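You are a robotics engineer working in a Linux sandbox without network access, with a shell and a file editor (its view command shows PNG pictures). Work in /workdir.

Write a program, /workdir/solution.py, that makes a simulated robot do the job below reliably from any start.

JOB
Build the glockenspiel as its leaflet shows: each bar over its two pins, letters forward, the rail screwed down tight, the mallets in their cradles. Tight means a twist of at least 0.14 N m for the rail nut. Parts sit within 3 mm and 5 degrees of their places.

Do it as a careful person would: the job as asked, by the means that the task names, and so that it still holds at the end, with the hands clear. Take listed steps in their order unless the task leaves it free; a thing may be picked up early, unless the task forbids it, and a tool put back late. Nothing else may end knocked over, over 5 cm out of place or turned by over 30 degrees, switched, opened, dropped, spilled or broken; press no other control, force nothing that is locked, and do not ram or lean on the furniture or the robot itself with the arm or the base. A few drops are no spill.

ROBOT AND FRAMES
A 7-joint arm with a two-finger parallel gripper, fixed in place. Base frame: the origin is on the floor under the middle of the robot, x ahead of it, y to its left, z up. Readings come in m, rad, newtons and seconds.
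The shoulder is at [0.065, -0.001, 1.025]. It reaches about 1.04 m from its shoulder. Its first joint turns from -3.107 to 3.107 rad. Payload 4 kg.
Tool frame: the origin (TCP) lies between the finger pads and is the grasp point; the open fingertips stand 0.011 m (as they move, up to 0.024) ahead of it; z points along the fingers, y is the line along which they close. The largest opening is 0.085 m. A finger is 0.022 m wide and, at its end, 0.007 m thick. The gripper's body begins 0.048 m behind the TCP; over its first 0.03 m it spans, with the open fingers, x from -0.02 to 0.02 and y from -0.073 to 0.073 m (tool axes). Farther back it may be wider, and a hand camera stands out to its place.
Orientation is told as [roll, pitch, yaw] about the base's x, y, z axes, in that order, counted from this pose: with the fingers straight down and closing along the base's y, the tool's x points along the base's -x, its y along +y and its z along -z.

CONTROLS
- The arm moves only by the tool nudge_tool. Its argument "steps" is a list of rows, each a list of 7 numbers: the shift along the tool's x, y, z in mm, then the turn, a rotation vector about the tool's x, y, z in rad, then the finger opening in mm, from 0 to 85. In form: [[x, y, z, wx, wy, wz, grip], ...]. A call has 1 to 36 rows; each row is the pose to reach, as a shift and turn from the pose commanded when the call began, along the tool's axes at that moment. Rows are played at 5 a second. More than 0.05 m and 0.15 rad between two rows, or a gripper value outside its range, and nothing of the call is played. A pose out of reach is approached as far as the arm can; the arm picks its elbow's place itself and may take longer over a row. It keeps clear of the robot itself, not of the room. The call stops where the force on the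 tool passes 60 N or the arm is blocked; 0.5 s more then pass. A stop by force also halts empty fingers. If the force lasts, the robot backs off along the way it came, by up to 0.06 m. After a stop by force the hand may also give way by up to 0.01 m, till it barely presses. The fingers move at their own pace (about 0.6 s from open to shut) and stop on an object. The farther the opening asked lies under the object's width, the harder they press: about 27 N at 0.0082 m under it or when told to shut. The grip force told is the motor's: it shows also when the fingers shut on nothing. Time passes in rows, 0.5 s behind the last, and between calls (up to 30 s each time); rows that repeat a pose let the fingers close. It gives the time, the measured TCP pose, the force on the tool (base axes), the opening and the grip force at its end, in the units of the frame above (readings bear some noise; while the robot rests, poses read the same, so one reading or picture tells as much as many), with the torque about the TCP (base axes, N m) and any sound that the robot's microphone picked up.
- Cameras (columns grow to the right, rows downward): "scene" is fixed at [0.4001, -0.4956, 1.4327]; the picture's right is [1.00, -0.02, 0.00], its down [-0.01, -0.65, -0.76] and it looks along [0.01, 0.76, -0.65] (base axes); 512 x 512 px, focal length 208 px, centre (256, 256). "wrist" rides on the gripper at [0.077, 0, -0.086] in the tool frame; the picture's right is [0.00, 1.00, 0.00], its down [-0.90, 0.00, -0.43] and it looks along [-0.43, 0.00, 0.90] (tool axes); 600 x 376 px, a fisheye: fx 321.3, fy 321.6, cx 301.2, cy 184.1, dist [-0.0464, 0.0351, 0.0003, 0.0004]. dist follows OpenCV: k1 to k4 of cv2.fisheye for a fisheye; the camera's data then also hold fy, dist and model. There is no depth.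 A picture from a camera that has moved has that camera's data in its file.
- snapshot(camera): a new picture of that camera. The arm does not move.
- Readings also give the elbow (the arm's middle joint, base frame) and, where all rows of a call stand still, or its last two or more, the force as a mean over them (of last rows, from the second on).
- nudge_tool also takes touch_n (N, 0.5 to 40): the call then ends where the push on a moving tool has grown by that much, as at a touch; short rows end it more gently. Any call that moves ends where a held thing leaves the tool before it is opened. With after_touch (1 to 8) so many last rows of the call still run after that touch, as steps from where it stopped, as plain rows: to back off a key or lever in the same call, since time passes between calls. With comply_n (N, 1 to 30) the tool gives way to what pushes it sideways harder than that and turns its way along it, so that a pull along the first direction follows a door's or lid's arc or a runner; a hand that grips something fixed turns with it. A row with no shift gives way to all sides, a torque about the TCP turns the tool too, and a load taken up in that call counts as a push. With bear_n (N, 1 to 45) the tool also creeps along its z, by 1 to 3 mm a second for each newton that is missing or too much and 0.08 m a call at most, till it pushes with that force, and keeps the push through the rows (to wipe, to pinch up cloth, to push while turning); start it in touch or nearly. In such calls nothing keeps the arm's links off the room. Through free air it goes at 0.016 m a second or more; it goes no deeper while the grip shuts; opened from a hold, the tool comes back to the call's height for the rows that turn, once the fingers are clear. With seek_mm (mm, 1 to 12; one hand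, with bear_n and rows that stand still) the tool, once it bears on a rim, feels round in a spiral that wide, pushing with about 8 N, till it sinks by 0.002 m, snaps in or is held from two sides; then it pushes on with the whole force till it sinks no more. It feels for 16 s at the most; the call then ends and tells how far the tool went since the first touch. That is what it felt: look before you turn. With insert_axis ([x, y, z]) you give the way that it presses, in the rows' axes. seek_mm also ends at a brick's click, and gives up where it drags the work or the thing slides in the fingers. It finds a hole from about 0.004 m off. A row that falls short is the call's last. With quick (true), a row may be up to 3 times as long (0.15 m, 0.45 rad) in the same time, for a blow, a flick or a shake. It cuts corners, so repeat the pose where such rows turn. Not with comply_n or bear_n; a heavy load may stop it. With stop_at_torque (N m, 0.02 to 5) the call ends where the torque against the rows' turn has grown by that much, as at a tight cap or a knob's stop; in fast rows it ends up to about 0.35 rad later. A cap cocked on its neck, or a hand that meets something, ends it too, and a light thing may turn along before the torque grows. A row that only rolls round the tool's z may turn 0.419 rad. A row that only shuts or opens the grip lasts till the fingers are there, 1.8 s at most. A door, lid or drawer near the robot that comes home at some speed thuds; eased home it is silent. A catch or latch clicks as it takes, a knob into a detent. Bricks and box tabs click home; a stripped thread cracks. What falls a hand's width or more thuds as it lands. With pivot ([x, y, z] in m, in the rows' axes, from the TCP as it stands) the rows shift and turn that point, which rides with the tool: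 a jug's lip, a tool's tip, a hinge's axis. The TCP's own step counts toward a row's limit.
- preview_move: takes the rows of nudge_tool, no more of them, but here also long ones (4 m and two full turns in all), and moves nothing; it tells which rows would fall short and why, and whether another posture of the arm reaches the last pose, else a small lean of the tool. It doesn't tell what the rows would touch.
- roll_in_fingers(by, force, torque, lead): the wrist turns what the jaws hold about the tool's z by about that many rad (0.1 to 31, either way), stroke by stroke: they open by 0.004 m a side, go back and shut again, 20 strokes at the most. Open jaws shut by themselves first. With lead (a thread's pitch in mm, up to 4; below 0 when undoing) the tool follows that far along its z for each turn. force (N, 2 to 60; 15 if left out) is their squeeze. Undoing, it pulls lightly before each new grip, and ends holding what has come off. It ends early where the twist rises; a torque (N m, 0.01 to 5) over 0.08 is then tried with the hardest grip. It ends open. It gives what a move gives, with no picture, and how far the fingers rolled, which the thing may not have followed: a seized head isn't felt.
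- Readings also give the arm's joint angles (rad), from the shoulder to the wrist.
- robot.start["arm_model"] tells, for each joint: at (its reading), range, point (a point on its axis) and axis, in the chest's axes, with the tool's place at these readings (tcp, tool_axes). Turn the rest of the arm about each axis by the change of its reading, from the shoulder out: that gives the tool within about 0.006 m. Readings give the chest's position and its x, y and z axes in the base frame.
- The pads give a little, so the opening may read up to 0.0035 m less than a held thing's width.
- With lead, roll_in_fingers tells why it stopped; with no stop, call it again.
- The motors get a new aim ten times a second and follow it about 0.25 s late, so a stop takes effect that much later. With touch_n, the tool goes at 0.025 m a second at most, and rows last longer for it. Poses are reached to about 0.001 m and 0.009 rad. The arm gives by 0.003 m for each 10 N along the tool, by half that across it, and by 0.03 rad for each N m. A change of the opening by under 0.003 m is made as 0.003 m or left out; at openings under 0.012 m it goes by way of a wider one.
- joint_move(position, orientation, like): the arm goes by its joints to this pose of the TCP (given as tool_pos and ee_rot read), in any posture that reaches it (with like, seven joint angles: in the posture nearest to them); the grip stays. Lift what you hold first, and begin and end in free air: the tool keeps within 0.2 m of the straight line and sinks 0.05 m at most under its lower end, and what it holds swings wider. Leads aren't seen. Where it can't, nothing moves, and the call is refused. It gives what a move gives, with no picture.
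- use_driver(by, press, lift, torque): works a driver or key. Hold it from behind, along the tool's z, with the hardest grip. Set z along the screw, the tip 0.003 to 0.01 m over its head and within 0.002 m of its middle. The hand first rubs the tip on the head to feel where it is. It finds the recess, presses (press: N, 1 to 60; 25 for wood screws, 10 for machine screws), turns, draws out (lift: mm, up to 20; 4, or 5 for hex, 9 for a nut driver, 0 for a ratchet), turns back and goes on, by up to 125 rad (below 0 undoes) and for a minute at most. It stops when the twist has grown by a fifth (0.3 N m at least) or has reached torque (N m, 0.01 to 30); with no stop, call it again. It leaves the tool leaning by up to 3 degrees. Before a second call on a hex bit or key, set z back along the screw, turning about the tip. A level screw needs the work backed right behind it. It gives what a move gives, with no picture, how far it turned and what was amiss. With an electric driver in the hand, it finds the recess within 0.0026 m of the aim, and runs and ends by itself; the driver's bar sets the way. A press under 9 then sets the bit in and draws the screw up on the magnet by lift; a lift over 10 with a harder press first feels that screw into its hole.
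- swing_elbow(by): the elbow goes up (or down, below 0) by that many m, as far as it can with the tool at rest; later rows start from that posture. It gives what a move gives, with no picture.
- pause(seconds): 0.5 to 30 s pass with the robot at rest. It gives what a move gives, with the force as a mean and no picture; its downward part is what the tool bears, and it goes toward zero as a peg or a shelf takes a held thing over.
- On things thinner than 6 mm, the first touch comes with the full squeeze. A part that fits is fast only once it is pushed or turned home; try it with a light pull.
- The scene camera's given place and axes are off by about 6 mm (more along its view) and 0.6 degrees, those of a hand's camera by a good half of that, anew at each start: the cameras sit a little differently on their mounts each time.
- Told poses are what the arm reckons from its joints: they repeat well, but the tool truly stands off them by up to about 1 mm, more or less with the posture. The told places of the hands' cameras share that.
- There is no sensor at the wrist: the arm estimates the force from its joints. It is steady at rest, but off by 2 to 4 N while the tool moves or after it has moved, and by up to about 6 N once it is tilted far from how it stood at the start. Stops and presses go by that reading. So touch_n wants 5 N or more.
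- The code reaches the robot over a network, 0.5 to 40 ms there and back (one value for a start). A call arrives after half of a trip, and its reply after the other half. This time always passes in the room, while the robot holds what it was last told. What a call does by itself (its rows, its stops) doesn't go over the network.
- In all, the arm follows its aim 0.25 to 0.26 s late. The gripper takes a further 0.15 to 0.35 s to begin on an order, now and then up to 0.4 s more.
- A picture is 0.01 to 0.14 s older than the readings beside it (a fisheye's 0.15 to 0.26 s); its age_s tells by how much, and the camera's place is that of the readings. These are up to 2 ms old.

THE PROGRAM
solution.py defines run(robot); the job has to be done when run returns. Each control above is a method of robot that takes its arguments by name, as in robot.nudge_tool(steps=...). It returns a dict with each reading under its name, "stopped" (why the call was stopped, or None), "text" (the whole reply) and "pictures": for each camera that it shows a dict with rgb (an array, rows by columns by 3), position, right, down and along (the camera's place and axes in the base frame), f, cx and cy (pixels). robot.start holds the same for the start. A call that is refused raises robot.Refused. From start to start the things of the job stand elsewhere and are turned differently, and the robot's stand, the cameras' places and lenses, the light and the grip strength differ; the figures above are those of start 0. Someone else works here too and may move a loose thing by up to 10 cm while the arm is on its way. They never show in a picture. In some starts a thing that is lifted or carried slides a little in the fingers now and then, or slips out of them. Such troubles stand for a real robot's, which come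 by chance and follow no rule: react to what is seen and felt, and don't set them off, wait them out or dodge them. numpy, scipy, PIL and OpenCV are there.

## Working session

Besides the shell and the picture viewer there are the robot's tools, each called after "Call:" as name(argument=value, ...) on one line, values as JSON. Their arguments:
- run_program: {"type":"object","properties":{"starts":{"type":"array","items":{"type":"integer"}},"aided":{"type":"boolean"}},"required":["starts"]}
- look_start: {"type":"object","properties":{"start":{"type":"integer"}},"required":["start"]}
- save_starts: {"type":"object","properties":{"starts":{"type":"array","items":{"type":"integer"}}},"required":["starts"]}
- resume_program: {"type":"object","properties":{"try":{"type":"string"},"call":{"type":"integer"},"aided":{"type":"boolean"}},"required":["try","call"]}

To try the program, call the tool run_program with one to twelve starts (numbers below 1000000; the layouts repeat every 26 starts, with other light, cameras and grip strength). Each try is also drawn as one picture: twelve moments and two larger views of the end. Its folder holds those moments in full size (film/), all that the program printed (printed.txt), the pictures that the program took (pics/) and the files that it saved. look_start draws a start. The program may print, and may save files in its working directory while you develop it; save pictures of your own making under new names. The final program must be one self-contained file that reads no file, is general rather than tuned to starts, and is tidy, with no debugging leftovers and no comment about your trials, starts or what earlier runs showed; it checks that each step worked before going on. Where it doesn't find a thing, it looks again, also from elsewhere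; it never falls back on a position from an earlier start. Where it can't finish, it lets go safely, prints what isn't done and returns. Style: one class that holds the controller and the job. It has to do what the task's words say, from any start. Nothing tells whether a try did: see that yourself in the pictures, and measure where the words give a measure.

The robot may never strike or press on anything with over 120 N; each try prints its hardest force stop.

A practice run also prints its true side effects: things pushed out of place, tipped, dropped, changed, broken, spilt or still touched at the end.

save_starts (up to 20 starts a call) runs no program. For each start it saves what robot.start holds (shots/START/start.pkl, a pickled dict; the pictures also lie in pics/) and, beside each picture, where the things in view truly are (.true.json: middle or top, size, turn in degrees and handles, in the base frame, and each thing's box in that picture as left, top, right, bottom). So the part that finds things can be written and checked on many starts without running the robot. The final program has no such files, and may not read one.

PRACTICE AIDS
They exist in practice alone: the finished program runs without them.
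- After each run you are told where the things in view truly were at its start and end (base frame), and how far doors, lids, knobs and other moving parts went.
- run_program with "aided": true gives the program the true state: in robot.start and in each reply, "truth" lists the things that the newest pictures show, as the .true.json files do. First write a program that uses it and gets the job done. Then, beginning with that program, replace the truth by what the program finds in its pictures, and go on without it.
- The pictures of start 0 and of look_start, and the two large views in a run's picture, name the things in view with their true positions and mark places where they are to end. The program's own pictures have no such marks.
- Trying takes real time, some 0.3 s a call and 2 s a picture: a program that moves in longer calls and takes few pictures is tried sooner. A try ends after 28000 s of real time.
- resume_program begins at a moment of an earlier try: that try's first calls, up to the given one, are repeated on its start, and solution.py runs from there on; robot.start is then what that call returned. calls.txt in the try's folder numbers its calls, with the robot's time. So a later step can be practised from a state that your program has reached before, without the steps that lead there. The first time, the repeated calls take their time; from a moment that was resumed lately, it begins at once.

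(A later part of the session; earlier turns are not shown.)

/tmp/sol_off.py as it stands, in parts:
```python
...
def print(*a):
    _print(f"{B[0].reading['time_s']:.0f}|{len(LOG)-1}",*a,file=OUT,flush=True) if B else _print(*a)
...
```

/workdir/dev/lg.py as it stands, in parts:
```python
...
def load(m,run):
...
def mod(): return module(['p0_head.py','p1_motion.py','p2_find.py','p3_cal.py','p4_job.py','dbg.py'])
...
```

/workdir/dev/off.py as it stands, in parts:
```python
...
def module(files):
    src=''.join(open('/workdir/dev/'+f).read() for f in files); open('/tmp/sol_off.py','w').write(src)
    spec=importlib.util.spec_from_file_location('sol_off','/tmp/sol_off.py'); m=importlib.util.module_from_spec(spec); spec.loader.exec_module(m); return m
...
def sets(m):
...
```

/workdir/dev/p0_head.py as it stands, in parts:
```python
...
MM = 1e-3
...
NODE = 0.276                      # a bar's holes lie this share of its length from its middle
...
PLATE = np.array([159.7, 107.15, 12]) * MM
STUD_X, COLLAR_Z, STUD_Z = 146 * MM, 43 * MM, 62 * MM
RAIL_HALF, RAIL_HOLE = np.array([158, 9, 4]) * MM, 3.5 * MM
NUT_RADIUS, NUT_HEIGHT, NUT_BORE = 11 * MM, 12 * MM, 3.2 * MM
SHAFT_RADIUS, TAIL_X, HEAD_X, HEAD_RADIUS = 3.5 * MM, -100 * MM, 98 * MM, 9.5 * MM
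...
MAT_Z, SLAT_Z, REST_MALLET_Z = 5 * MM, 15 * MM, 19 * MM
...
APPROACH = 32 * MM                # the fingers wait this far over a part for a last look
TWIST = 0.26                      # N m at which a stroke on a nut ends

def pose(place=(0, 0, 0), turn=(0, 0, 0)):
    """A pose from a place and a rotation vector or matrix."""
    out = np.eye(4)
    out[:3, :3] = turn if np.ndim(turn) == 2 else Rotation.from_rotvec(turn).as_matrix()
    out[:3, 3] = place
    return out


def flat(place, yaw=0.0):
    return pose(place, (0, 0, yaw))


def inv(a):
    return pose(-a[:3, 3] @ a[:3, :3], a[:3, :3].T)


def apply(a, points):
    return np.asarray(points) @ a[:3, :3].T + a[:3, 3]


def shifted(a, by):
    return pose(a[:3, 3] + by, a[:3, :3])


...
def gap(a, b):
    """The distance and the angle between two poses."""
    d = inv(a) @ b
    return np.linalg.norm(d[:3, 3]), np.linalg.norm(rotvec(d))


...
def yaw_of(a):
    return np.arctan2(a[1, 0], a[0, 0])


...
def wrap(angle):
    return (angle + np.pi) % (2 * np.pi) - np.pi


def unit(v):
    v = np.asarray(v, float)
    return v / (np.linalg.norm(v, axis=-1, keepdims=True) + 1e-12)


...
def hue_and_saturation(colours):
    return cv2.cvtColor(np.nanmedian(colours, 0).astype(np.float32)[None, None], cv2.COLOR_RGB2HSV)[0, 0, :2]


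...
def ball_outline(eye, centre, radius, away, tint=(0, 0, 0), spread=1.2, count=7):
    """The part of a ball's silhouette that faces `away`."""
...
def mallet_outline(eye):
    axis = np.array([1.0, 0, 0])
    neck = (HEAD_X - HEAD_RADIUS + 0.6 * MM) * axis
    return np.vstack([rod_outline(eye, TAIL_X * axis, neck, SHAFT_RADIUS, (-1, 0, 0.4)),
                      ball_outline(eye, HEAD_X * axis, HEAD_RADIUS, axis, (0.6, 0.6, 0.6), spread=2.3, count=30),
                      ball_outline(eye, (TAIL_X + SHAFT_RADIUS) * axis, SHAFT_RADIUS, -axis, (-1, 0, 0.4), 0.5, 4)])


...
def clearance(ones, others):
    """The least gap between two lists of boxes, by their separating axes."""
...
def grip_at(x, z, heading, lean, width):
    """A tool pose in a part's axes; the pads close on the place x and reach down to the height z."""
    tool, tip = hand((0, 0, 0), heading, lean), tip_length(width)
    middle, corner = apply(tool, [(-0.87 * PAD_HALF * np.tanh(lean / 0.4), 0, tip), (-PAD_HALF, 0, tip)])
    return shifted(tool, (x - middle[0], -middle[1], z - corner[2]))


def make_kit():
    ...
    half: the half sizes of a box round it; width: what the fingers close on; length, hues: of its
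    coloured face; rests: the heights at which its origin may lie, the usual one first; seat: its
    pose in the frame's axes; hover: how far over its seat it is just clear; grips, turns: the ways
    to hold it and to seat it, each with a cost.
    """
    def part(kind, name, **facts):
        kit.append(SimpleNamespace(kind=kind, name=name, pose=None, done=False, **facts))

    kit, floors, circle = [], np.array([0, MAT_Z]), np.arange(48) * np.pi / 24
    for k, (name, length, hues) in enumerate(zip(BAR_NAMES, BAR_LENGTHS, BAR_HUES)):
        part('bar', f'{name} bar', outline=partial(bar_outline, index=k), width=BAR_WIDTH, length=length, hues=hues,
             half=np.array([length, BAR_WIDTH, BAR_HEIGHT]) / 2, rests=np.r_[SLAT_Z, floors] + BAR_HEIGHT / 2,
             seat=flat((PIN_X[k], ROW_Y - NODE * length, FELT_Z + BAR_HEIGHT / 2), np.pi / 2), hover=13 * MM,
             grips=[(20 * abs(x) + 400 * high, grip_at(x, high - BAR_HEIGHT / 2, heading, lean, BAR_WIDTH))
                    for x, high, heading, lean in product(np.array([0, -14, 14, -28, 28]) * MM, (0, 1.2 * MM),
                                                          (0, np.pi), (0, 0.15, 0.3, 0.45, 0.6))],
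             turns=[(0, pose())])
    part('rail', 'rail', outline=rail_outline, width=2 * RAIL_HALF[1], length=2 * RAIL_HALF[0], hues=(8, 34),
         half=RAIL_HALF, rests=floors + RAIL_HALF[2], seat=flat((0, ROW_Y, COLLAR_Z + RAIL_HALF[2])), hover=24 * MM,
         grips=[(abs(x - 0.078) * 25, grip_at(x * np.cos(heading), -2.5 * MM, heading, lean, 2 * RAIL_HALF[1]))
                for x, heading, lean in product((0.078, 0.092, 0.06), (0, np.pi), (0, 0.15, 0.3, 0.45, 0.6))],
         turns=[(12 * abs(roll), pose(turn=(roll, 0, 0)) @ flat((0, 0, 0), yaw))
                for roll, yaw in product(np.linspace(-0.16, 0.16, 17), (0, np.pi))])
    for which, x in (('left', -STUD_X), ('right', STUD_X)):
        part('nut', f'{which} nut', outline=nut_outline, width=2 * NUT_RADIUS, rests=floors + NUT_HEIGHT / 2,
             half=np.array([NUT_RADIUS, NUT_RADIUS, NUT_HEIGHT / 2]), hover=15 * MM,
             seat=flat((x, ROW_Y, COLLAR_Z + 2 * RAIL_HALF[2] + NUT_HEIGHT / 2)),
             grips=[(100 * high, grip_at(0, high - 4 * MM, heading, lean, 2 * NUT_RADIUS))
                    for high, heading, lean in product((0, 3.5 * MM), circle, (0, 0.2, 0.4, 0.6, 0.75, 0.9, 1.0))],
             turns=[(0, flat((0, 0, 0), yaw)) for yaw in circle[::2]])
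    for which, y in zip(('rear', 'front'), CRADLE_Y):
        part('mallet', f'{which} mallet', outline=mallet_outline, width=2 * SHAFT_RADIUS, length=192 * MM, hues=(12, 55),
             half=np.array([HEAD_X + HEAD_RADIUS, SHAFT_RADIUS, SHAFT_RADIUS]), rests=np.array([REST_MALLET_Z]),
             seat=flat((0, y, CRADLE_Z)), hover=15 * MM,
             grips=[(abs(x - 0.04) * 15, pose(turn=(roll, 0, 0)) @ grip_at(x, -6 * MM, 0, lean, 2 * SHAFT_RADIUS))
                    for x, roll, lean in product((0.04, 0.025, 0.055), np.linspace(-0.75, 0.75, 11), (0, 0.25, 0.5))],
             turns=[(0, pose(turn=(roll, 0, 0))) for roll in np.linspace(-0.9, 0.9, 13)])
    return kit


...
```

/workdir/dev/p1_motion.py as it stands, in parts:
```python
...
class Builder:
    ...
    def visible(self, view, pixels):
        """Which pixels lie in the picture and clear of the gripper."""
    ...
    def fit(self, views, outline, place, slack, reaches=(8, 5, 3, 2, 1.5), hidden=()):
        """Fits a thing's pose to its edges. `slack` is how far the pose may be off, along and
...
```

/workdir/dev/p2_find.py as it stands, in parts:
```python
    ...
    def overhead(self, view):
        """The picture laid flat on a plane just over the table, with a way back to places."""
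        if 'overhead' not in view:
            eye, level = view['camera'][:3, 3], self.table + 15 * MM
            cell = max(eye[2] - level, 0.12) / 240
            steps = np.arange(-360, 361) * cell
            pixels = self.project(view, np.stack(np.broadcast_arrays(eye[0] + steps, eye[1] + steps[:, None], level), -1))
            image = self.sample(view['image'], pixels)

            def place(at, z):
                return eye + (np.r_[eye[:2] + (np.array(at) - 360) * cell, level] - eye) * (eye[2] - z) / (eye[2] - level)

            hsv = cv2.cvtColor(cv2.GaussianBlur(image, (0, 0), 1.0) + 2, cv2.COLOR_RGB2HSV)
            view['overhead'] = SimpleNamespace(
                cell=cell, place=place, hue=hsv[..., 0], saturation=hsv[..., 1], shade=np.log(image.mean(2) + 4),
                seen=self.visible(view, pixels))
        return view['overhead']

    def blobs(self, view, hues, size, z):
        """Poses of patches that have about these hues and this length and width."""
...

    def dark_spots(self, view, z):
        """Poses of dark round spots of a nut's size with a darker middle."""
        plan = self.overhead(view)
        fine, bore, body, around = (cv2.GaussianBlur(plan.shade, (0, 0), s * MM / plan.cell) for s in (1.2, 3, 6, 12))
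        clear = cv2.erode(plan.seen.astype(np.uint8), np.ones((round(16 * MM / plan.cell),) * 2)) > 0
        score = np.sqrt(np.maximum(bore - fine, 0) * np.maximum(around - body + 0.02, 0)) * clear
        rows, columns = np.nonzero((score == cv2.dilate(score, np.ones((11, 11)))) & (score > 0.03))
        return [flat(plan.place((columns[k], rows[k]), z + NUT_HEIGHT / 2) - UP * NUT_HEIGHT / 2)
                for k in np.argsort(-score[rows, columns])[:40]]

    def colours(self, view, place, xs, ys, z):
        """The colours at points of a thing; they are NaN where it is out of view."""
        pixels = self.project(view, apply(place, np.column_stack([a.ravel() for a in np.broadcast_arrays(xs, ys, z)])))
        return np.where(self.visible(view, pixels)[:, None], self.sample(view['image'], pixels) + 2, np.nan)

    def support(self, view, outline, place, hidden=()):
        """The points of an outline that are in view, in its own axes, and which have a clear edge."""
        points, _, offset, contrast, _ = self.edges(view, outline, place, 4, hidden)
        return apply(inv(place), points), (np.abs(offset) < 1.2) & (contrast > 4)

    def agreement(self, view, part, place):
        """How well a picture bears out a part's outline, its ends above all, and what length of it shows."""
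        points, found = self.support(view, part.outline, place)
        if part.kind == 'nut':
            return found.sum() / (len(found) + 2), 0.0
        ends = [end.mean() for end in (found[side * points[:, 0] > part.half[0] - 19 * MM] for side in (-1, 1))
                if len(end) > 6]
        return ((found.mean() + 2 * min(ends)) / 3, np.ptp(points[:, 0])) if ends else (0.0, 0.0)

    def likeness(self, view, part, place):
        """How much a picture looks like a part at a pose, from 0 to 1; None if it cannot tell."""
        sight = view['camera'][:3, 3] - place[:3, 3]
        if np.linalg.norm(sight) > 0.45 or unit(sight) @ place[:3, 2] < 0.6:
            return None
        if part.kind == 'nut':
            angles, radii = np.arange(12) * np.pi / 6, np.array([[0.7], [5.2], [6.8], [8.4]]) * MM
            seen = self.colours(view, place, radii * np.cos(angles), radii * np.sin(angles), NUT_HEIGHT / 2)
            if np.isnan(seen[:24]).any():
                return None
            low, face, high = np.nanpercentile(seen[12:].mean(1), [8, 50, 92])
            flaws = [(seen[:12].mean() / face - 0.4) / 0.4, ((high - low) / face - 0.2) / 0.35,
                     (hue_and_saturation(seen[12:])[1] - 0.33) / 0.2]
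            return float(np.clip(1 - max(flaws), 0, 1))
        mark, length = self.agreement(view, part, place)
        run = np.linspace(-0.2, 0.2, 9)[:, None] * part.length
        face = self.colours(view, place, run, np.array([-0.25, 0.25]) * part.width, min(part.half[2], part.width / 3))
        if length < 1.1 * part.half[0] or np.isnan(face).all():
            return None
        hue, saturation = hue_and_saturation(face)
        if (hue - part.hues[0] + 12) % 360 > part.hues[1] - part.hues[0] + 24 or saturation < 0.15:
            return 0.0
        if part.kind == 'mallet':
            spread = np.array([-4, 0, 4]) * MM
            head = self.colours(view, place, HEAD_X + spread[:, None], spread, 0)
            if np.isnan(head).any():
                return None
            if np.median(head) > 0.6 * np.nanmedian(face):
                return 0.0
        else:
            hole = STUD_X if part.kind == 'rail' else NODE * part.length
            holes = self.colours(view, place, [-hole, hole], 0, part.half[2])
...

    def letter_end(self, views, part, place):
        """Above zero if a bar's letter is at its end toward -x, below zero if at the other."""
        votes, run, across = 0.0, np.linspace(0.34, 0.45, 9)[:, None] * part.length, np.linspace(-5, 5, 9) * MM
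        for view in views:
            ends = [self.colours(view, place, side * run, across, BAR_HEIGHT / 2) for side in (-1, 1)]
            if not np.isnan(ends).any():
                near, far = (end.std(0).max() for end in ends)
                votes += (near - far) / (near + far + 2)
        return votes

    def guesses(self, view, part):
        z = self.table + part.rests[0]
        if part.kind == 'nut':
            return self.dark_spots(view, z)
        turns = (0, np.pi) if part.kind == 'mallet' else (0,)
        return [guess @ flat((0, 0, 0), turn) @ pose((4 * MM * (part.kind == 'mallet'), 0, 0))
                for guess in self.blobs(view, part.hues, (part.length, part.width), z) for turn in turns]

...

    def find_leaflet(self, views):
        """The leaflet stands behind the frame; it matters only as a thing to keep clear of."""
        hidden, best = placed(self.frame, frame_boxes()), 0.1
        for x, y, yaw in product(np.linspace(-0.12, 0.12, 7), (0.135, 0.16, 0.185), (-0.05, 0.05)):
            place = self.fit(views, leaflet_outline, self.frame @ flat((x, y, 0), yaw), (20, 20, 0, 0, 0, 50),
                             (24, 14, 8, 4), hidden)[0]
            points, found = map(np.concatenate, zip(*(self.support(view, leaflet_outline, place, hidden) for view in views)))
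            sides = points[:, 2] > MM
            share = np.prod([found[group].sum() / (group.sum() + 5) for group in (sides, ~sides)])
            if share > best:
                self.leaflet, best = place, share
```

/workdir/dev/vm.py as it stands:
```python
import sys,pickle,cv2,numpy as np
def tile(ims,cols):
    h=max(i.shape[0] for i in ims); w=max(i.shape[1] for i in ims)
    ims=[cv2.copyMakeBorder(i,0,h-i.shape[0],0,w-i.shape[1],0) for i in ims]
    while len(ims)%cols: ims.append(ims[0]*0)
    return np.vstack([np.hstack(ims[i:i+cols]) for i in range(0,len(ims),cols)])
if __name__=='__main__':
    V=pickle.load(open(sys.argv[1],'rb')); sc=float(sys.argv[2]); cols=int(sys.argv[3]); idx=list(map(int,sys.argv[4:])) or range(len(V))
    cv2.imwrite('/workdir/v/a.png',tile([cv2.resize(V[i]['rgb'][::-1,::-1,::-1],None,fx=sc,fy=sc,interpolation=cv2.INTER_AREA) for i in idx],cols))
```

View /workdir/start0/pics/000_scene.png

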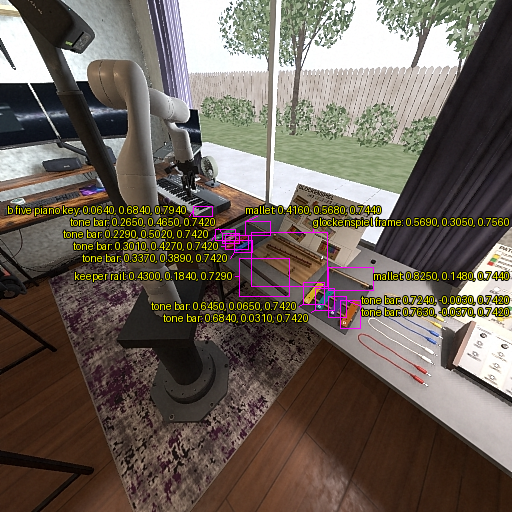

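```bash
cd /workdir/dev; cat off.py t_plan.py trouble.py t_ov.py t_find.py; ls ../runs | tail -30; ls ../runs/023_start1
```

```text
import pickle,glob,sys,time,cv2,numpy as np
import importlib.util
def module(files):
    src=''.join(open('/workdir/dev/'+f).read() for f in files); open('/tmp/sol_off.py','w').write(src)
    spec=importlib.util.spec_from_file_location('sol_off','/tmp/sol_off.py'); m=importlib.util.module_from_spec(spec); spec.loader.exec_module(m); return m
class Dummy: pass
def load(m,run):
    V=pickle.load(open(run+'/views.pkl','rb')); s=int(run.split('start')[-1])
    r=Dummy(); r.start=pickle.load(open(f'/workdir/shots/{s%26}/start.pkl','rb')); b=m.Builder(r)
    T={}
    for v in V:
        v['image']=v['rgb'].astype(np.float32)
        for t in v['truth'] or []: T[(t['name'],tuple(t['centre']))]=t
    return s,b,V,list(T.values())
RUNS=sorted(glob.glob('/workdir/runs/01[56]_start*'),key=lambda r:int(r.split('start')[-1]))
def sets(m):
    import os
    CAL=pickle.load(open('/workdir/dev/cal.pkl','rb'))
    for run in sorted(glob.glob('/workdir/runs/01[89]_start*'))+RUNS:
        if not os.path.exists(run+'/views.pkl'): continue
        s=int(run.split('start')[-1])
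        if run in RUNS:
            s,b,V,T=load(m,run); b.trim,b.frame=CAL[s]; V=[v for v in V if v['tag']!='sweep']
            for v in V: v['camera']=v['told']@b.trim
        else:
            D=pickle.load(open(run+'/views.pkl','rb')); r=Dummy(); r.start=pickle.load(open(f'/workdir/shots/{s%26}/start.pkl','rb')); b=m.Builder(r)
            V,T,b.trim,b.frame=D['views'],D['truth'],D['trim'],D['frame']
            for v in V: v['image']=v['rgb'].astype(np.float32)
        b.table=b.frame[2,3]
        yield s,b,V,T
from off import *
m=module(['p0_head.py','p1_motion.py','p2_find.py','p3_cal.py','p4_job.py','dbg.py']); globals().update({k:v for k,v in vars(m).items() if not k.startswith('__')})
from truths import truth
extra={s%26:T for s,b,V,T in sets(m)}
for s in map(int,sys.argv[1:]):
    r=Dummy(); r.start=pickle.load(open(f'/workdir/shots/{s}/start.pkl','rb')); b=Builder(r); T=extra.get(s,truth(s))
    tp=lambda t:flat(t['centre'],np.radians(t['yaw']))
    t=[t for t in T if t['name']=='glockenspiel frame'][0]; b.frame=flat((*t['centre'][:2],0.725),np.radians(t['yaw']))
    for t in T:
        if 'leaflet' in t['name']: b.leaflet=flat((*t['centre'][:2],0.725),np.radians(t['yaw']))@pose((0,-0.095,0))
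    def play(poses,opening=None,**k):
        b.aim=poses[-1]; b.opening=opening or b.opening; b.reading=dict(b.reading,tool_pos=b.aim[:3,3],ee_rot=Rotation.from_matrix(b.aim[:3,:3]@np.diag([-1.,1,-1])).as_euler('xyz'))
    b.play=play; b.look=lambda:1; t0=time.time(); b.aim=hand(apply(b.frame,(0,-0.1,0.2)),0.7,0.3)
    for p in b.kit:
        name={'bar':'tone bar','rail':'keeper rail','nut':'rail nut','mallet':'mallet'}[p.kind]
        tt=[t for t in T if t['name']==name and (p.kind!='bar' or abs(t['size'][1]-p.length)<0.001)]
        tt=tt[int(p.name[:5] in('right','front')):]
        if tt: p.pose=tp(tt[0])@flat((0,0,0.0005*(p.kind=='bar')),np.pi/2*(p.kind=='bar'))
    b.survey=lambda *a:0; b.take_stock(); out=[]
    for p in b.kit:
        if p.pose is None: p.done=True; p.pose=b.frame@p.seat; continue
        try:
            g,o=b.choose_grip(p); G=p.pose@g; b.travel(shifted(G,APPROACH*UP),o); b.part,b.held=p,inv(g); b.aim=shifted(G,0.02*UP)
            c,seat=b.choose_seat(p,b.held,b.obstacles()); H=shifted(b.frame@seat,(p.hover+0.01)*UP)@g; b.travel(H); b.part=None; b.aim=shifted(H,0.01*UP)
            if p.kind!='bar' or tilt_of(G)>0.31: out.append(f"{p.kind[0]}{tilt_of(G):.2f}/{b.stretch(G)*1e3:.0f}/{o*1e3:.0f}"+(f"/roll{tilt_of(seat):.2f}/{b.stretch(H):.3f}" if p.kind=='rail' and tilt_of(seat)>0 else '')+(f"/L{clearance(placed(G,hand_boxes(o)),b.obstacles()[-1:])*1e3:.0f}/s{b.choose_stroke(p)[1]}" if p.kind=='nut' else ''))
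        except (Setback,Failure) as e: out.append(f'{p.name}:{e}'.upper()); b.part=None
        p.done=True
    print(s,' '.join(out),round(time.time()-t0))
import pickle,glob,sys,numpy as np
np.set_printoptions(suppress=True,precision=1,linewidth=200)
for run in sorted(glob.glob('/workdir/runs/'+sys.argv[1])):
    try: L=pickle.load(open(run+'/log.pkl','rb'))
    except Exception: continue
    first={}; out=[]
    for i,v in enumerate(L):
        for t in v['truth'] or []:
            n=t['name']; c=np.array(t['centre'])
            if n in('tone bar','keeper rail','glockenspiel frame','glockenspiel leaflet'):
                k=(n,t['size'][1] if n=='tone bar' else 0)
                if k in first and np.linalg.norm(c-first[k])>0.004 and not (v['part'] and np.linalg.norm(c-v['tool'][:3,3])<0.1) and not (0.757<c[2]<0.775 and n!='glockenspiel frame'): out.append((i,k,np.round((c-first[k])*1e3).tolist()))
                first[k]=c
            elif n in('mallet','rail nut','parts rest'):
                P=first.setdefault(n,[])
                if all(np.linalg.norm(c-p)>0.004 for p in P) and c[2]<0.7505:
                    if len(P)>=2: out.append((i,n,t['centre']))
                    P.append(c)
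    print(run.split('/')[-1],out)
from lg import *
from vm import tile
def crop(m,b,v,things,centre,half=50,scale=4):
    u=b.project(v,centre); x0,y0=int(u[0]-half),int(u[1]-half)
    im=cv2.getRectSubPix(v['image'],(2*half,2*half),(x0+half-.5,y0+half-.5))
    im=cv2.resize((255*(im[...,::-1]/255)**0.6).astype(np.uint8),None,fx=scale,fy=scale,interpolation=cv2.INTER_CUBIC)
    for outline,place in things:
        P=m.apply(place,outline(m.apply(m.inv(place),v['camera'][:3,3]))[:,:3])
        for u in b.project(v,P):
            u=(u-(x0,y0)+.5)*scale-.5
            if abs(u).max()<5000: cv2.circle(im,(int(u[0]*16),int(u[1]*16)),16,(0,255,0),-1,cv2.LINE_AA,4)
    return im
if __name__=='__main__':
    m=mod(); b,L=load(m,'022_start2'); ims=[]
    for i,name,how in ((56,'left nut','pose'),(57,'left nut','held'),(59,'left nut',6.5),(60,'left nut',0),(61,'left nut',0),(72,'right nut',6.5),(73,'right nut',0),(74,'right nut',0)):
        v=L[i]; restore(b,v); p=[p for p in b.kit if p.name==name][0]
        if how=='pose': place=p.pose
        elif how=='held': place=v['tool']@b.held
        else: place=m.shifted(b.follow_frame([v])@p.seat,how*1e-3*m.UP)
        ims.append(crop(m,b,v,[(p.outline,place)],place[:3,3],40,4))
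    cv2.imwrite('/workdir/v/a.png',tile(ims,4))
from off import *
m=module(['p0_head.py','p1_motion.py','p2_find.py','p3_cal.py','dbg.py']); globals().update({k:v for k,v in vars(m).items() if not k.startswith('__')})
for s,b,V,T in sets(m):
    out=[]; t0=time.time(); bars=[]
    q=b.find_leaflet([v for v in V if (b.frame[:3,1]@(v['camera'][:3,3]-b.frame[:3,3]))>-0.08]); L=[t for t in T if 'leaflet' in t['name']]
    out.append(f"leaf {q:.2f} "+(str(np.round(apply(inv(b.leaflet),L[0]['centre'])[:2]*1e3).astype(int).tolist()) if L and b.leaflet is not None else '-'))
    for part in b.kit:
        if part.name.startswith('second'): continue
        name={'bar':'tone bar','rail':'keeper rail','nut':'rail nut','mallet':'mallet'}[part.kind]
        tt=[t for t in T if t['name']==name and (part.kind!='bar' or abs(t['size'][1]-2*part.half[0])<0.001)]
        good=[(-9,0,0,0) for t in tt]; bad=(-9,)
        for sc,P in b.search(V,part):
            d=[np.linalg.norm(P[:2,3]-t['centre'][:2]) for t in tt]; k=int(np.argmin(d))
            if d[k]<0.008 and (part.kind!='mallet' or abs(wrap(yaw_of(P)-np.radians(tt[k]['yaw'])))<0.1):
                le=b.letter_end(V,part,P)*np.sign(P[:3,0]@b.frame[:3,1]) if part.kind=='bar' else 0
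                good[k]=max(good[k],(round(sc,2),round(d[k]*1e3),round((P[2,3]-tt[k]['centre'][2])*1e3),le))
            else: bad=max(bad,(round(sc,2),*np.round(apply(inv(b.frame),P[:3,3])*1e3).astype(int).tolist()))
        if part.kind in('bar','rail'): part.pose=(b.search(V,part) or [(0,None)])[0][1]
        if part.kind=='bar': bars.append((*good[0],bad[0]))
        else: out.append(f"{part.kind}:{[(float(g[0]),g[1],g[2]) for g in good]}/{tuple(map(float,bad)) if bad[0]>0.3 else ''}")
    B=np.array(bars)
    print(s,'bars',B[:,0].min(),B[:,1].max(),abs(B[:,2]).max(),'L',B[:,3].min().round(1),'bad',B[:,4].max(),' '.join(out).replace(' ',''),round(time.time()-t0))
018_start26
018_start27
018_start28
018_start29
018_start30
018_start31
018_start32
018_start33
018_start34
018_start35
018_start36
018_start37
019_start29
019_start30
019_start35
020_start2
021_start2
021_start5
022_start2
022_start5
023_start1
023_start10
023_start3
023_start4
023_start6
023_start7
023_start8
023_start9
024_start3
025_start3
calls.txt
film
film.png
log.pkl
md5.pkl
pics
printed.txt
solution.py
```

```bash
cd /workdir/dev; python - <<'E'
from lg import *
m=mod(); b,L=load(m,'023_start1')
print([(i,v['tags'][0][:5],v['tags'][1][:5] if len(v['tags'])>1 else '') for i,v in enumerate(L) if i>45])
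E
python lg.py 023_start1 0.62 3 0 8 12 14 17 18 19 20 52; cut -c1-170 ../runs/023_start1/dev.txt | tail -60
```

```text
[(46, 'appro', 'pick'), (47, 'aim_a', 'put'), (48, 'aim_a', 'put'), (49, 'insta', '<modu'), (50, 'appro', 'pick'), (51, 'aim_a', 'put'), (52, 'aim_a', 'put'), (53, 'insta', '<modu'), (54, 'appro', 'pick'), (55, 'aim_a', 'put'), (56, 'aim_a', 'put'), (57, 'look_', 'views'), (58, 'look_', 'views'), (59, 'look_', 'appro'), (60, 'look_', 'appro'), (61, 'appro', 'pick'), (62, 'aim_a', 'put'), (63, 'aim_a', 'put'), (64, 'insta', '<modu'), (65, 'look_', 'views'), (66, 'look_', 'views'), (67, 'look_', 'appro'), (68, 'look_', 'appro'), (69, 'appro', 'pick'), (70, 'aim_a', 'put'), (71, 'aim_a', 'put'), (72, 'insta', '<modu'), (73, 'look_', 'views'), (74, 'look_', 'views'), (75, 'appro', 'pick'), (76, 'look_', 'seek'), (77, 'look_', 'seek'), (78, 'look_', 'seek'), (79, 'appro', 'pick'), (80, 'look_', 'seek'), (81, 'look_', 'seek'), (82, 'look_', 'seek'), (83, 'appro', 'pick'), (84, 'look_', 'seek'), (85, 'look_', 'seek'), (86, 'look_', 'seek'), (87, 'appro', 'pick'), (88, 'look_', 'seek'), (89, 'look_', 'seek'), (90, 'look_', 'seek'), (91, 'appro', 'pick'), (92, 'look_', 'seek'), (93, 'look_', 'seek'), (94, 'look_', 'seek'), (95, 'appro', 'pick'), (96, 'look_', 'seek'), (97, 'look_', 'seek'), (98, 'look_', 'seek'), (99, 'appro', 'pick'), (100, 'look_', 'seek'), (101, 'look_', 'seek'), (102, 'look_', 'seek'), (103, 'appro', 'pick'), (104, 'look_', 'seek'), (105, 'look_', 'seek'), (106, 'look_', 'seek'), (107, 'appro', 'pick'), (108, 'look_', 'seek'), (109, 'look_', 'seek'), (110, 'look_', 'seek'), (111, 'appro', 'pick'), (112, 'look_', 'seek'), (113, 'look_', 'seek'), (114, 'look_', 'seek'), (115, 'appro', 'pick'), (116, 'look_', 'seek'), (117, 'look_', 'seek'),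 (118, 'look_', 'seek'), (119, 'appro', 'pick'), (120, 'look_', 'seek'), (121, 'look_', 'seek'), (122, 'look_', 'seek'), (123, 'appro', 'pick'), (124, 'aim_a', 'put'), (125, 'aim_a', 'put'), (126, 'look_', 'views'), (127, 'look_', 'views'), (128, 'appro', 'pick'), (129, 'look_', 'seek'), (130, 'look_', 'seek'), (131, 'look_', 'seek'), (132, 'appro', 'pick'), (133, 'look_', 'seek'), (134, 'look_', 'seek'), (135, 'look_', 'seek'), (136, 'appro', 'pick'), (137, 'look_', 'seek'), (138, 'look_', 'seek'), (139, 'look_', 'seek'), (140, 'appro', 'pick'), (141, 'look_', 'seek'), (142, 'look_', 'seek'), (143, 'look_', 'seek'), (144, 'appro', 'pick'), (145, 'look_', 'seek'), (146, 'look_', 'seek'), (147, 'look_', 'seek'), (148, 'appro', 'pick'), (149, 'look_', 'seek'), (150, 'look_', 'seek'), (151, 'look_', 'seek'), (152, 'appro', 'pick'), (153, 'look_', 'seek'), (154, 'look_', 'seek'), (155, 'look_', 'seek'), (156, 'appro', 'pick'), (157, 'look_', 'seek'), (158, 'look_', 'seek'), (159, 'look_', 'seek'), (160, 'appro', 'pick'), (161, 'look_', 'seek'), (162, 'look_', 'seek'), (163, 'look_', 'seek'), (164, 'appro', 'pick'), (165, 'look_', 'seek'), (166, 'look_', 'seek'), (167, 'look_', 'seek'), (168, 'appro', 'pick'), (169, 'look_', 'seek'), (170, 'look_', 'seek'), (171, 'look_', 'seek'), (172, 'appro', 'pick'), (173, 'look_', 'seek'), (174, 'look_', 'seek'), (175, 'look_', 'seek'), (176, 'appro', 'pick'), (177, 'look_', 'seek'), (178, 'look_', 'seek'), (179, 'look_', 'seek'), (180, 'appro', 'pick'), (181, 'look_', 'seek'), (182, 'look_', 'seek'), (183, 'look_', 'seek'), (184, 'appro', 'pick'), (185, 'look_', 'seek'), (186, 'look_', 'seek'), (187, 'look_', 'seek'), (188, 'appro', 'pick'), (189, 'look_', 'seek'), (190, 'look_', 'seek'), (191, 'look_', 'seek'), (192, 'appro', 'pick'),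 (193, 'aim_a', 'put'), (194, 'aim_a', 'put'), (195, 'look_', 'views'), (196, 'look_', 'views')]cut: ../runs/023_start1/dev.txt: No such file or directory
```

View /workdir/v/a.png

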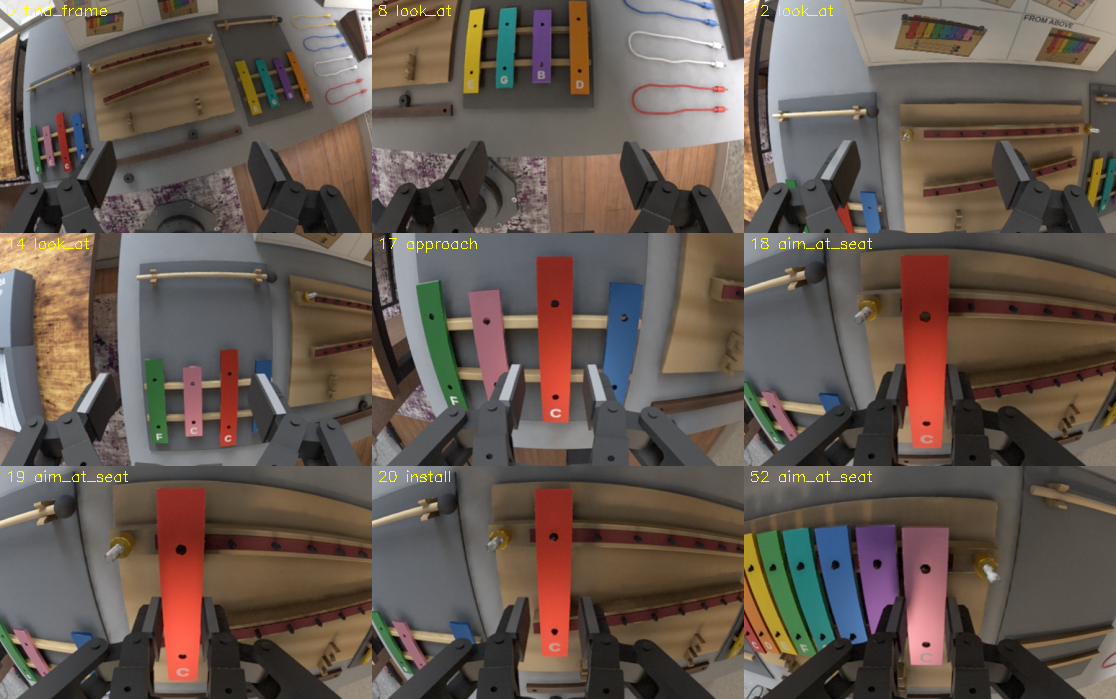

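```bash
cd /workdir/dev; mkdir -p old/v23; cp p*.py dbg.py old/v23/; python - <<'E'
import re
def sub(f,a,b,n=1):
    s=open(f).read(); assert s.count(a)>=1,(f,a[:60]); open(f,'w').write(s.replace(a,b) if n==0 else s.replace(a,b,n))
def between(f,a,b,new):
    s=open(f).read(); i=s.index(a); j=s.index(b,i) if b else len(s); open(f,'w').write(s[:i]+new+s[j:])
f='p0_head.py'
sub(f,"TWIST = 0.26                      # N m at which a stroke on a nut ends","TWIST = 0.4                       # N m at which a stroke on a nut ends")
sub(f,"""count=30),
                      ball_outline(eye, (TAIL_X + SHAFT_RADIUS) * axis, SHAFT_RADIUS, -axis, (-1, 0, 0.4), 0.5, 4)])""","count=30)])")
sub(f,"""             grips=[(abs(x - 0.04) * 15, pose(turn=(roll, 0, 0)) @ grip_at(x, -6 * MM, 0, lean, 2 * SHAFT_RADIUS))
                    for x, roll, lean in product((0.04, 0.025, 0.055), np.linspace(-0.75, 0.75, 11), (0, 0.25, 0.5))],""",
"""             grips=[(abs(x - 0.04) * 15 + 200 * high,
                     pose(turn=(roll, 0, 0)) @ grip_at(x, high - 6 * MM, 0, lean, 2 * SHAFT_RADIUS))
                    for x, high, roll, lean in product((0.04, 0.025, 0.055, 0.0), (0, 3 * MM),
                                                       np.linspace(-0.75, 0.75, 11), (0, 0.25, 0.5))],""")
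sub(f,"""         grips=[(abs(x - 0.078) * 25, grip_at(x * np.cos(heading), -2.5 * MM, heading, lean, 2 * RAIL_HALF[1]))
                for x, heading, lean in product((0.078, 0.092, 0.06), (0, np.pi), (0, 0.15, 0.3, 0.45, 0.6))],""",
"""         grips=[(abs(x - 0.078) * 25 + 400 * high,
                 grip_at(x * np.cos(heading), high - 2.5 * MM, heading, lean, 2 * RAIL_HALF[1]))
                for x, high, heading, lean in product((0.078, 0.092, 0.06, 0.035), (0, 2 * MM), (0, np.pi), leans)],""")
sub(f,"""    kit, floors, circle = [], np.array([0, MAT_Z]), np.arange(48) * np.pi / 24""","""    kit, floors, circle, leans = [], np.array([0, MAT_Z]), np.arange(48) * np.pi / 24, np.arange(5) * 0.15""")
sub(f,"""                                                          (0, np.pi), (0, 0.15, 0.3, 0.45, 0.6))],""","""                                                          (0, np.pi), leans)],""")

f='p2_find.py'
sub(f,"""                cell=cell, place=place, hue=hsv[..., 0], saturation=hsv[..., 1], shade=np.log(image.mean(2) + 4),
                seen=self.visible(view, pixels))""","""                cell=cell, place=place, hue=hsv[..., 0], saturation=hsv[..., 1], tones=np.log(image + 8),
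                shade=np.log(image.mean(2) + 4), seen=self.visible(view, pixels))""")
sub(f,"    def dark_spots(self","""    def ribbons(self, view, size, z):
        \"\"\"Poses of pairs of straight edges of this length and width, for things on a like colour.\"\"\"
        plan, found = self.overhead(view), []
        cell = np.linalg.norm(plan.place((1, 0), z) - plan.place((0, 0), z))
        slope = cv2.Scharr(plan.tones, -1, 1, 0) + 1j * cv2.Scharr(plan.tones, -1, 0, 1)
        grain = -(slope ** 2).sum(2) / ((np.abs(slope) ** 2).sum(2) + 3) * plan.seen
        length, half = round(size[0] / cell), round(size[1] / 2 / cell)
        for yaw in np.arange(0, np.pi, 0.02):
            turn = cv2.getRotationMatrix2D((360, 360), np.degrees(yaw), 1)
            along = cv2.warpAffine((grain * np.exp(-2j * yaw)).real.astype(np.float32), turn, grain.shape)
            run = cv2.blur(along, (length, 2))
            score = np.minimum(np.roll(run, half, 0), np.roll(run, -half, 0))
            for row, column in np.argwhere((score > 0.25) & (score == cv2.dilate(score, np.ones((5, 41))))):
                found.append((score[row, column], plan.place(cv2.invertAffineTransform(turn) @ (column, row, 1), z), yaw))
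        best = []
        for _, place, yaw in sorted(found, key=lambda entry: -entry[0]):
            if len(best) < 10 and all((np.abs(apply(inv(other), place)[:2]) > (20 * MM, 3 * MM)).any() for other in best):
                best.append(flat(place, yaw))
        return [guess @ pose((along, 0, 0)) for guess in best for along in (0, -10 * MM, 10 * MM)]

    def dark_spots(self""")
between(f,"    def agreement(","    def letter_end(",'''    def agreement(self, view, part, place):
        """How well a picture bears out a part's outline, its ends above all, from 0 to 1."""
        points, found = self.support(view, part.outline, place)
        if part.kind == 'nut':
            return found.sum() / (len(found) + 2)
        ends = [found[side * points[:, 0] > part.half[0] - 19 * MM] for side in (1, -1)[:1 if part.kind == 'mallet' else 2]]
        ends = [end.mean() for end in ends if len(end) > 6]
        return (found.mean() + 2 * min(ends)) / 3 if ends else 0.0

    def shows(self, view, part, place):
        """Whether a picture takes in most of a part's place, from near by and from above."""
        sight = view['camera'][:3, 3] - place[:3, 3]
        seen = ~np.isnan(self.colours(view, place, np.linspace(-0.9, 0.9, 11) * part.half[0], 0, 0)[:, 0])
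        enough = {'nut': seen.all(), 'mallet': seen[-1]}.get(part.kind, seen[0] or seen[-1]) and seen.mean() > 0.5
        return enough and np.linalg.norm(sight) < 0.45 and unit(sight)[2] > 0.6

    def likeness(self, view, part, place):
        """How much a picture looks like a part at a pose, from 0 to 1."""
        if part.kind == 'nut':
            angles, radii = np.arange(12) * np.pi / 6, np.array([[0.7], [5.2], [6.8], [8.4]]) * MM
            seen = self.colours(view, place, radii * np.cos(angles), radii * np.sin(angles), NUT_HEIGHT / 2)
            if np.isnan(seen[:12]).any():
                return 0.0
            low, face, high = np.nanpercentile(seen[12:].mean(1), [8, 50, 92])
            flaws = [(seen[:12].mean() / face - 0.4) / 0.4, ((high - low) / face - 0.2) / 0.35,
                     (hue_and_saturation(seen[12:])[1] - 0.33) / 0.2]
            return float(np.clip(1 - max(flaws), 0, 1))
        run = np.linspace(-0.4, 0.4, 15)[:, None] * part.length
        face = self.colours(view, place, run, np.array([-0.25, 0.25]) * part.width, min(part.half[2], part.width / 3))
        if np.isnan(face).all():
            return 0.0
        (hue, saturation), face = hue_and_saturation(face), np.nanmedian(face, 0)
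        if (hue - part.hues[0] + 12) % 360 > part.hues[1] - part.hues[0] + 24 or saturation < 0.15:
            return 0.0
        if part.kind == 'mallet':
            spread = np.array([-4, 0, 4]) * MM
            plain = np.median(self.colours(view, place, HEAD_X + spread[:, None], spread, 0)) > 0.6 * face.mean()
        else:
            hole = STUD_X if part.kind == 'rail' else NODE * part.length
            holes = self.colours(view, place, [-hole, hole], 0, part.half[2])
            plain = (np.linalg.norm(holes - face, axis=1) < 0.3 * np.linalg.norm(face)).any()
        return self.agreement(view, part, place) * (0.3 if plain else 1)

''')
between(f,"    def guesses(","    def find_leaflet(",'''    def guesses(self, view, part, astray):
        """Rough poses for a part. One that has gone astray may lie on the frame, at any of its heights."""
        heights = part.rests[:1] if not astray else np.array([3, 16, 29, 42]) * MM + part.half[2]
        size, eye, middle = (part.length, part.width), view['camera'][:3, 3], self.table + heights.mean()
        found = self.dark_spots(view, middle) if part.kind == 'nut' else self.blobs(view, part.hues, size, middle)
        if astray and part.kind in ('rail', 'mallet'):
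            found += self.ribbons(view, size, middle)
        for guess, z in product(found, self.table + heights):
            guess = shifted(guess, (eye - guess[:3, 3]) * (z - middle) / (eye[2] - middle))
            if z < self.table + 25 * MM or (np.abs(apply(inv(self.frame), guess[:3, 3])) < PLATE + 0.04)[:2].all():
                if part.kind == 'mallet':
                    yield from (guess @ flat((0, 0, 0), turn) @ pose((4 * MM, 0, 0)) for turn in (0, np.pi))
                else:
                    yield guess

    def judge(self, views, part, place):
        """A part's likeness over all pictures that show it; those that have it in their middle count most."""
        total, weight = 0.0, 0.1
        for view in views:
            if self.shows(view, part, place):
                nearby = self.fit([view], part.outline, place, (1.5, 1.5, 0.5, 0, 0, 10), (3, 2))[0]
                share = unit(apply(inv(view['camera']), place[:3, 3]))[2] ** 6
                total, weight = total + share * self.likeness(view, part, nearby), weight + share
        return total / weight

    def search(self, views, part, astray=False):
        """The poses at which pictures show a part, with their likeness, the likeliest first."""
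        found, tip = [], 100 if astray else 10
        taken = [(other.pose, other.half) for other in self.kit if other is not part and other.pose is not None]
        for view in views:
            for guess in self.guesses(view, part, astray):
                if not self.shows(view, part, guess) or any(gap(guess, other)[0] < 8 * MM and mark > 0.8
                                                            for mark, other in found):
                    continue
                if part.kind != 'nut':
                    guess = self.fit([view], part.outline, guess, (8, 8, 5, tip / 2, tip / 2, 100))[0]
                elif self.likeness(view, part, guess) > 0.15:
                    guess = self.fit([view], part.outline, guess, (2, 2, 0, 0, 0, 0), (3, 2))[0]
                if self.likeness(view, part, guess) < 0.5:
                    continue
                slack = {'nut': (3, 3, 3, 0, 0, 0), 'mallet': (5, 5, 4, 0, tip, 30)}.get(part.kind, (5, 5, 4, tip, tip, 30))
                place = self.fit([other for other in views if other is view or self.shows(other, part, guess)],
                                 part.outline, guess, slack, (8, 6, 4, 3, 2)[not astray:])[0]
                if not taken or clearance([(place, part.half * 0.5)], taken) > 0:
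                    found.append((self.judge(views, part, place), place))
        return sorted(found, key=lambda entry: -entry[0])

''')
sub('p0_head.py',"part('nut', f'{which} nut', outline=nut_outline, width=2 * NUT_RADIUS, rests=floors + NUT_HEIGHT / 2,\n             half=np.array([NUT_RADIUS, NUT_RADIUS, NUT_HEIGHT / 2]), hover=15 * MM,",
"part('nut', f'{which} nut', outline=nut_outline, width=2 * NUT_RADIUS, length=2 * NUT_RADIUS,\n             half=np.array([NUT_RADIUS, NUT_RADIUS, NUT_HEIGHT / 2]), rests=floors + NUT_HEIGHT / 2, hover=15 * MM,")
E
cat > t_find.py <<'E'
from off import *
m=module(['p0_head.py','p1_motion.py','p2_find.py','p3_cal.py','dbg.py']); globals().update({k:v for k,v in vars(m).items() if not k.startswith('__')})
for s,b,V,T in sets(m):
    out=[]; t0=time.time(); bars=[]
    for part in b.kit:
        if part.name.startswith(('right','front')): continue
        name={'bar':'tone bar','rail':'keeper rail','nut':'rail nut','mallet':'mallet'}[part.kind]
        tt=[t for t in T if t['name']==name and (part.kind!='bar' or abs(t['size'][1]-2*part.half[0])<0.001)]
        good=[(-9,0,0,0) for t in tt]; bad=(-9,); R=b.search(V,part)
        for sc,P in R:
            d=[np.linalg.norm(P[:2,3]-t['centre'][:2]) for t in tt]; k=int(np.argmin(d))
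            if d[k]<0.008 and (part.kind!='mallet' or abs(wrap(yaw_of(P)-np.radians(tt[k]['yaw'])))<0.1):
                le=b.letter_end(V,part,P)*np.sign(P[:3,0]@b.frame[:3,1]) if part.kind=='bar' else 0
                good[k]=max(good[k],(round(sc,2),round(d[k]*1e3),round((P[2,3]-tt[k]['centre'][2])*1e3),le))
            else: bad=max(bad,(round(sc,2),*np.round(apply(inv(b.frame),P[:3,3])*1e3).astype(int).tolist()))
        if part.kind in('bar','rail'): part.pose=(R or [(0,None)])[0][1]
        if part.kind=='bar': bars.append((*good[0],bad[0]))
        else: out.append(f"{part.kind[0]}:{min(g[0] for g in good)},{max(g[1] for g in good)},{max(abs(g[2]) for g in good)}{'/'+str(bad[0]) if bad[0]>0.3 else ''}")
    B=np.array(bars)
    print(s,B[:,0].min(),B[:,1].max(),abs(B[:,2]).max(),'L',B[:,3].min().round(1),B[:,4].max() if B[:,4].max()>0.3 else '',' '.join(out),round(time.time()-t0))
E
timeout 570 python t_find.py
```

```text
26 0.81 1.0 3.0 L 0.9 0.62 r:0.9,1,1 n:0.74,2,4 m:0.84,4,1/0.43 12
27 0.82 1.0 4.0 L 2.1 0.46 r:0.93,1,1/0.39 n:0.95,1,1 m:0.89,4,0 12
28 0.82 1.0 3.0 L 0.9  r:0.93,1,1/0.35 n:0.85,1,1 m:0.87,4,3 12
31 0.83 1.0 3.0 L 1.5 0.41 r:0.94,1,1/0.45 n:0.93,2,1 m:0.88,5,0/0.42 15
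32 0.79 1.0 3.0 L 1.3 0.32 r:0.94,0,1 n:0.93,1,1 m:0.86,3,1 13
33 0.82 1.0 3.0 L 1.8  r:0.95,1,1 n:0.92,2,1 m:0.93,4,1/0.37 12
34 0.71 1.0 3.0 L 0.6 0.44 r:0.88,1,1 n:0.92,2,0 m:0.88,5,1/0.43 14
36 0.77 1.0 4.0 L 1.0  r:0.67,0,1 n:0.94,1,1 m:0.89,5,1 14
37 0.78 2.0 2.0 L 1.5 0.48 r:0.93,1,1 n:0.89,2,2 m:0.81,4,1 13
30 0.72 1.0 4.0 L 0.0 0.41 r:0.93,1,1/0.38 n:0.71,1,1 m:0.87,5,1 13
35 0.71 1.0 3.0 L 1.8  r:0.95,1,0 n:0.95,1,1 m:0.89,5,1/0.37 15
5 0.58 1.0 3.0 L 0.0  r:0.66,0,0/0.34 n:0.75,2,2 m:0.49,4,5/0.47 10
8 0.66 2.0 3.0 L 1.6  r:0.63,2,0/0.6 n:0.81,1,1 m:0.45,4,4/0.36 10
9 0.59 1.0 3.0 L 0.9 0.54 r:0.93,0,1/0.38 n:0.87,1,1 m:0.44,5,2/0.64 9
12 -9.0 6.0 4.0 L 0.0 0.33 r:0.92,1,1/0.39 n:-9,3,1 m:0.59,8,3/0.41 8
13 0.8 1.0 4.0 L 0.8  r:0.93,1,0/0.44 n:0.84,1,1 m:-9,6,9/0.4 9
16 0.63 2.0 4.0 L 0.5 0.48 r:0.94,1,1 n:0.9,1,0 m:-9,5,1/0.33 10
20 0.55 1.0 5.0 L 0.0  r:0.93,0,0 n:0.88,1,1 m:0.48,5,4 10
21 -9.0 1.0 3.0 L 0.0 0.36 r:0.9,0,1 n:0.88,1,1 m:0.89,3,4 8
22 0.61 1.0 3.0 L 0.8  r:0.91,0,1 n:0.86,1,0 m:0.44,3,2/0.47 7
23 0.71 1.0 3.0 L 0.8  r:0.93,1,1 n:0.87,1,0 m:0.89,4,5/0.5 7
24 0.64 2.0 4.0 L 0.8  r:0.95,2,1/0.33 n:0.82,2,2 m:0.58,3,8 9
```

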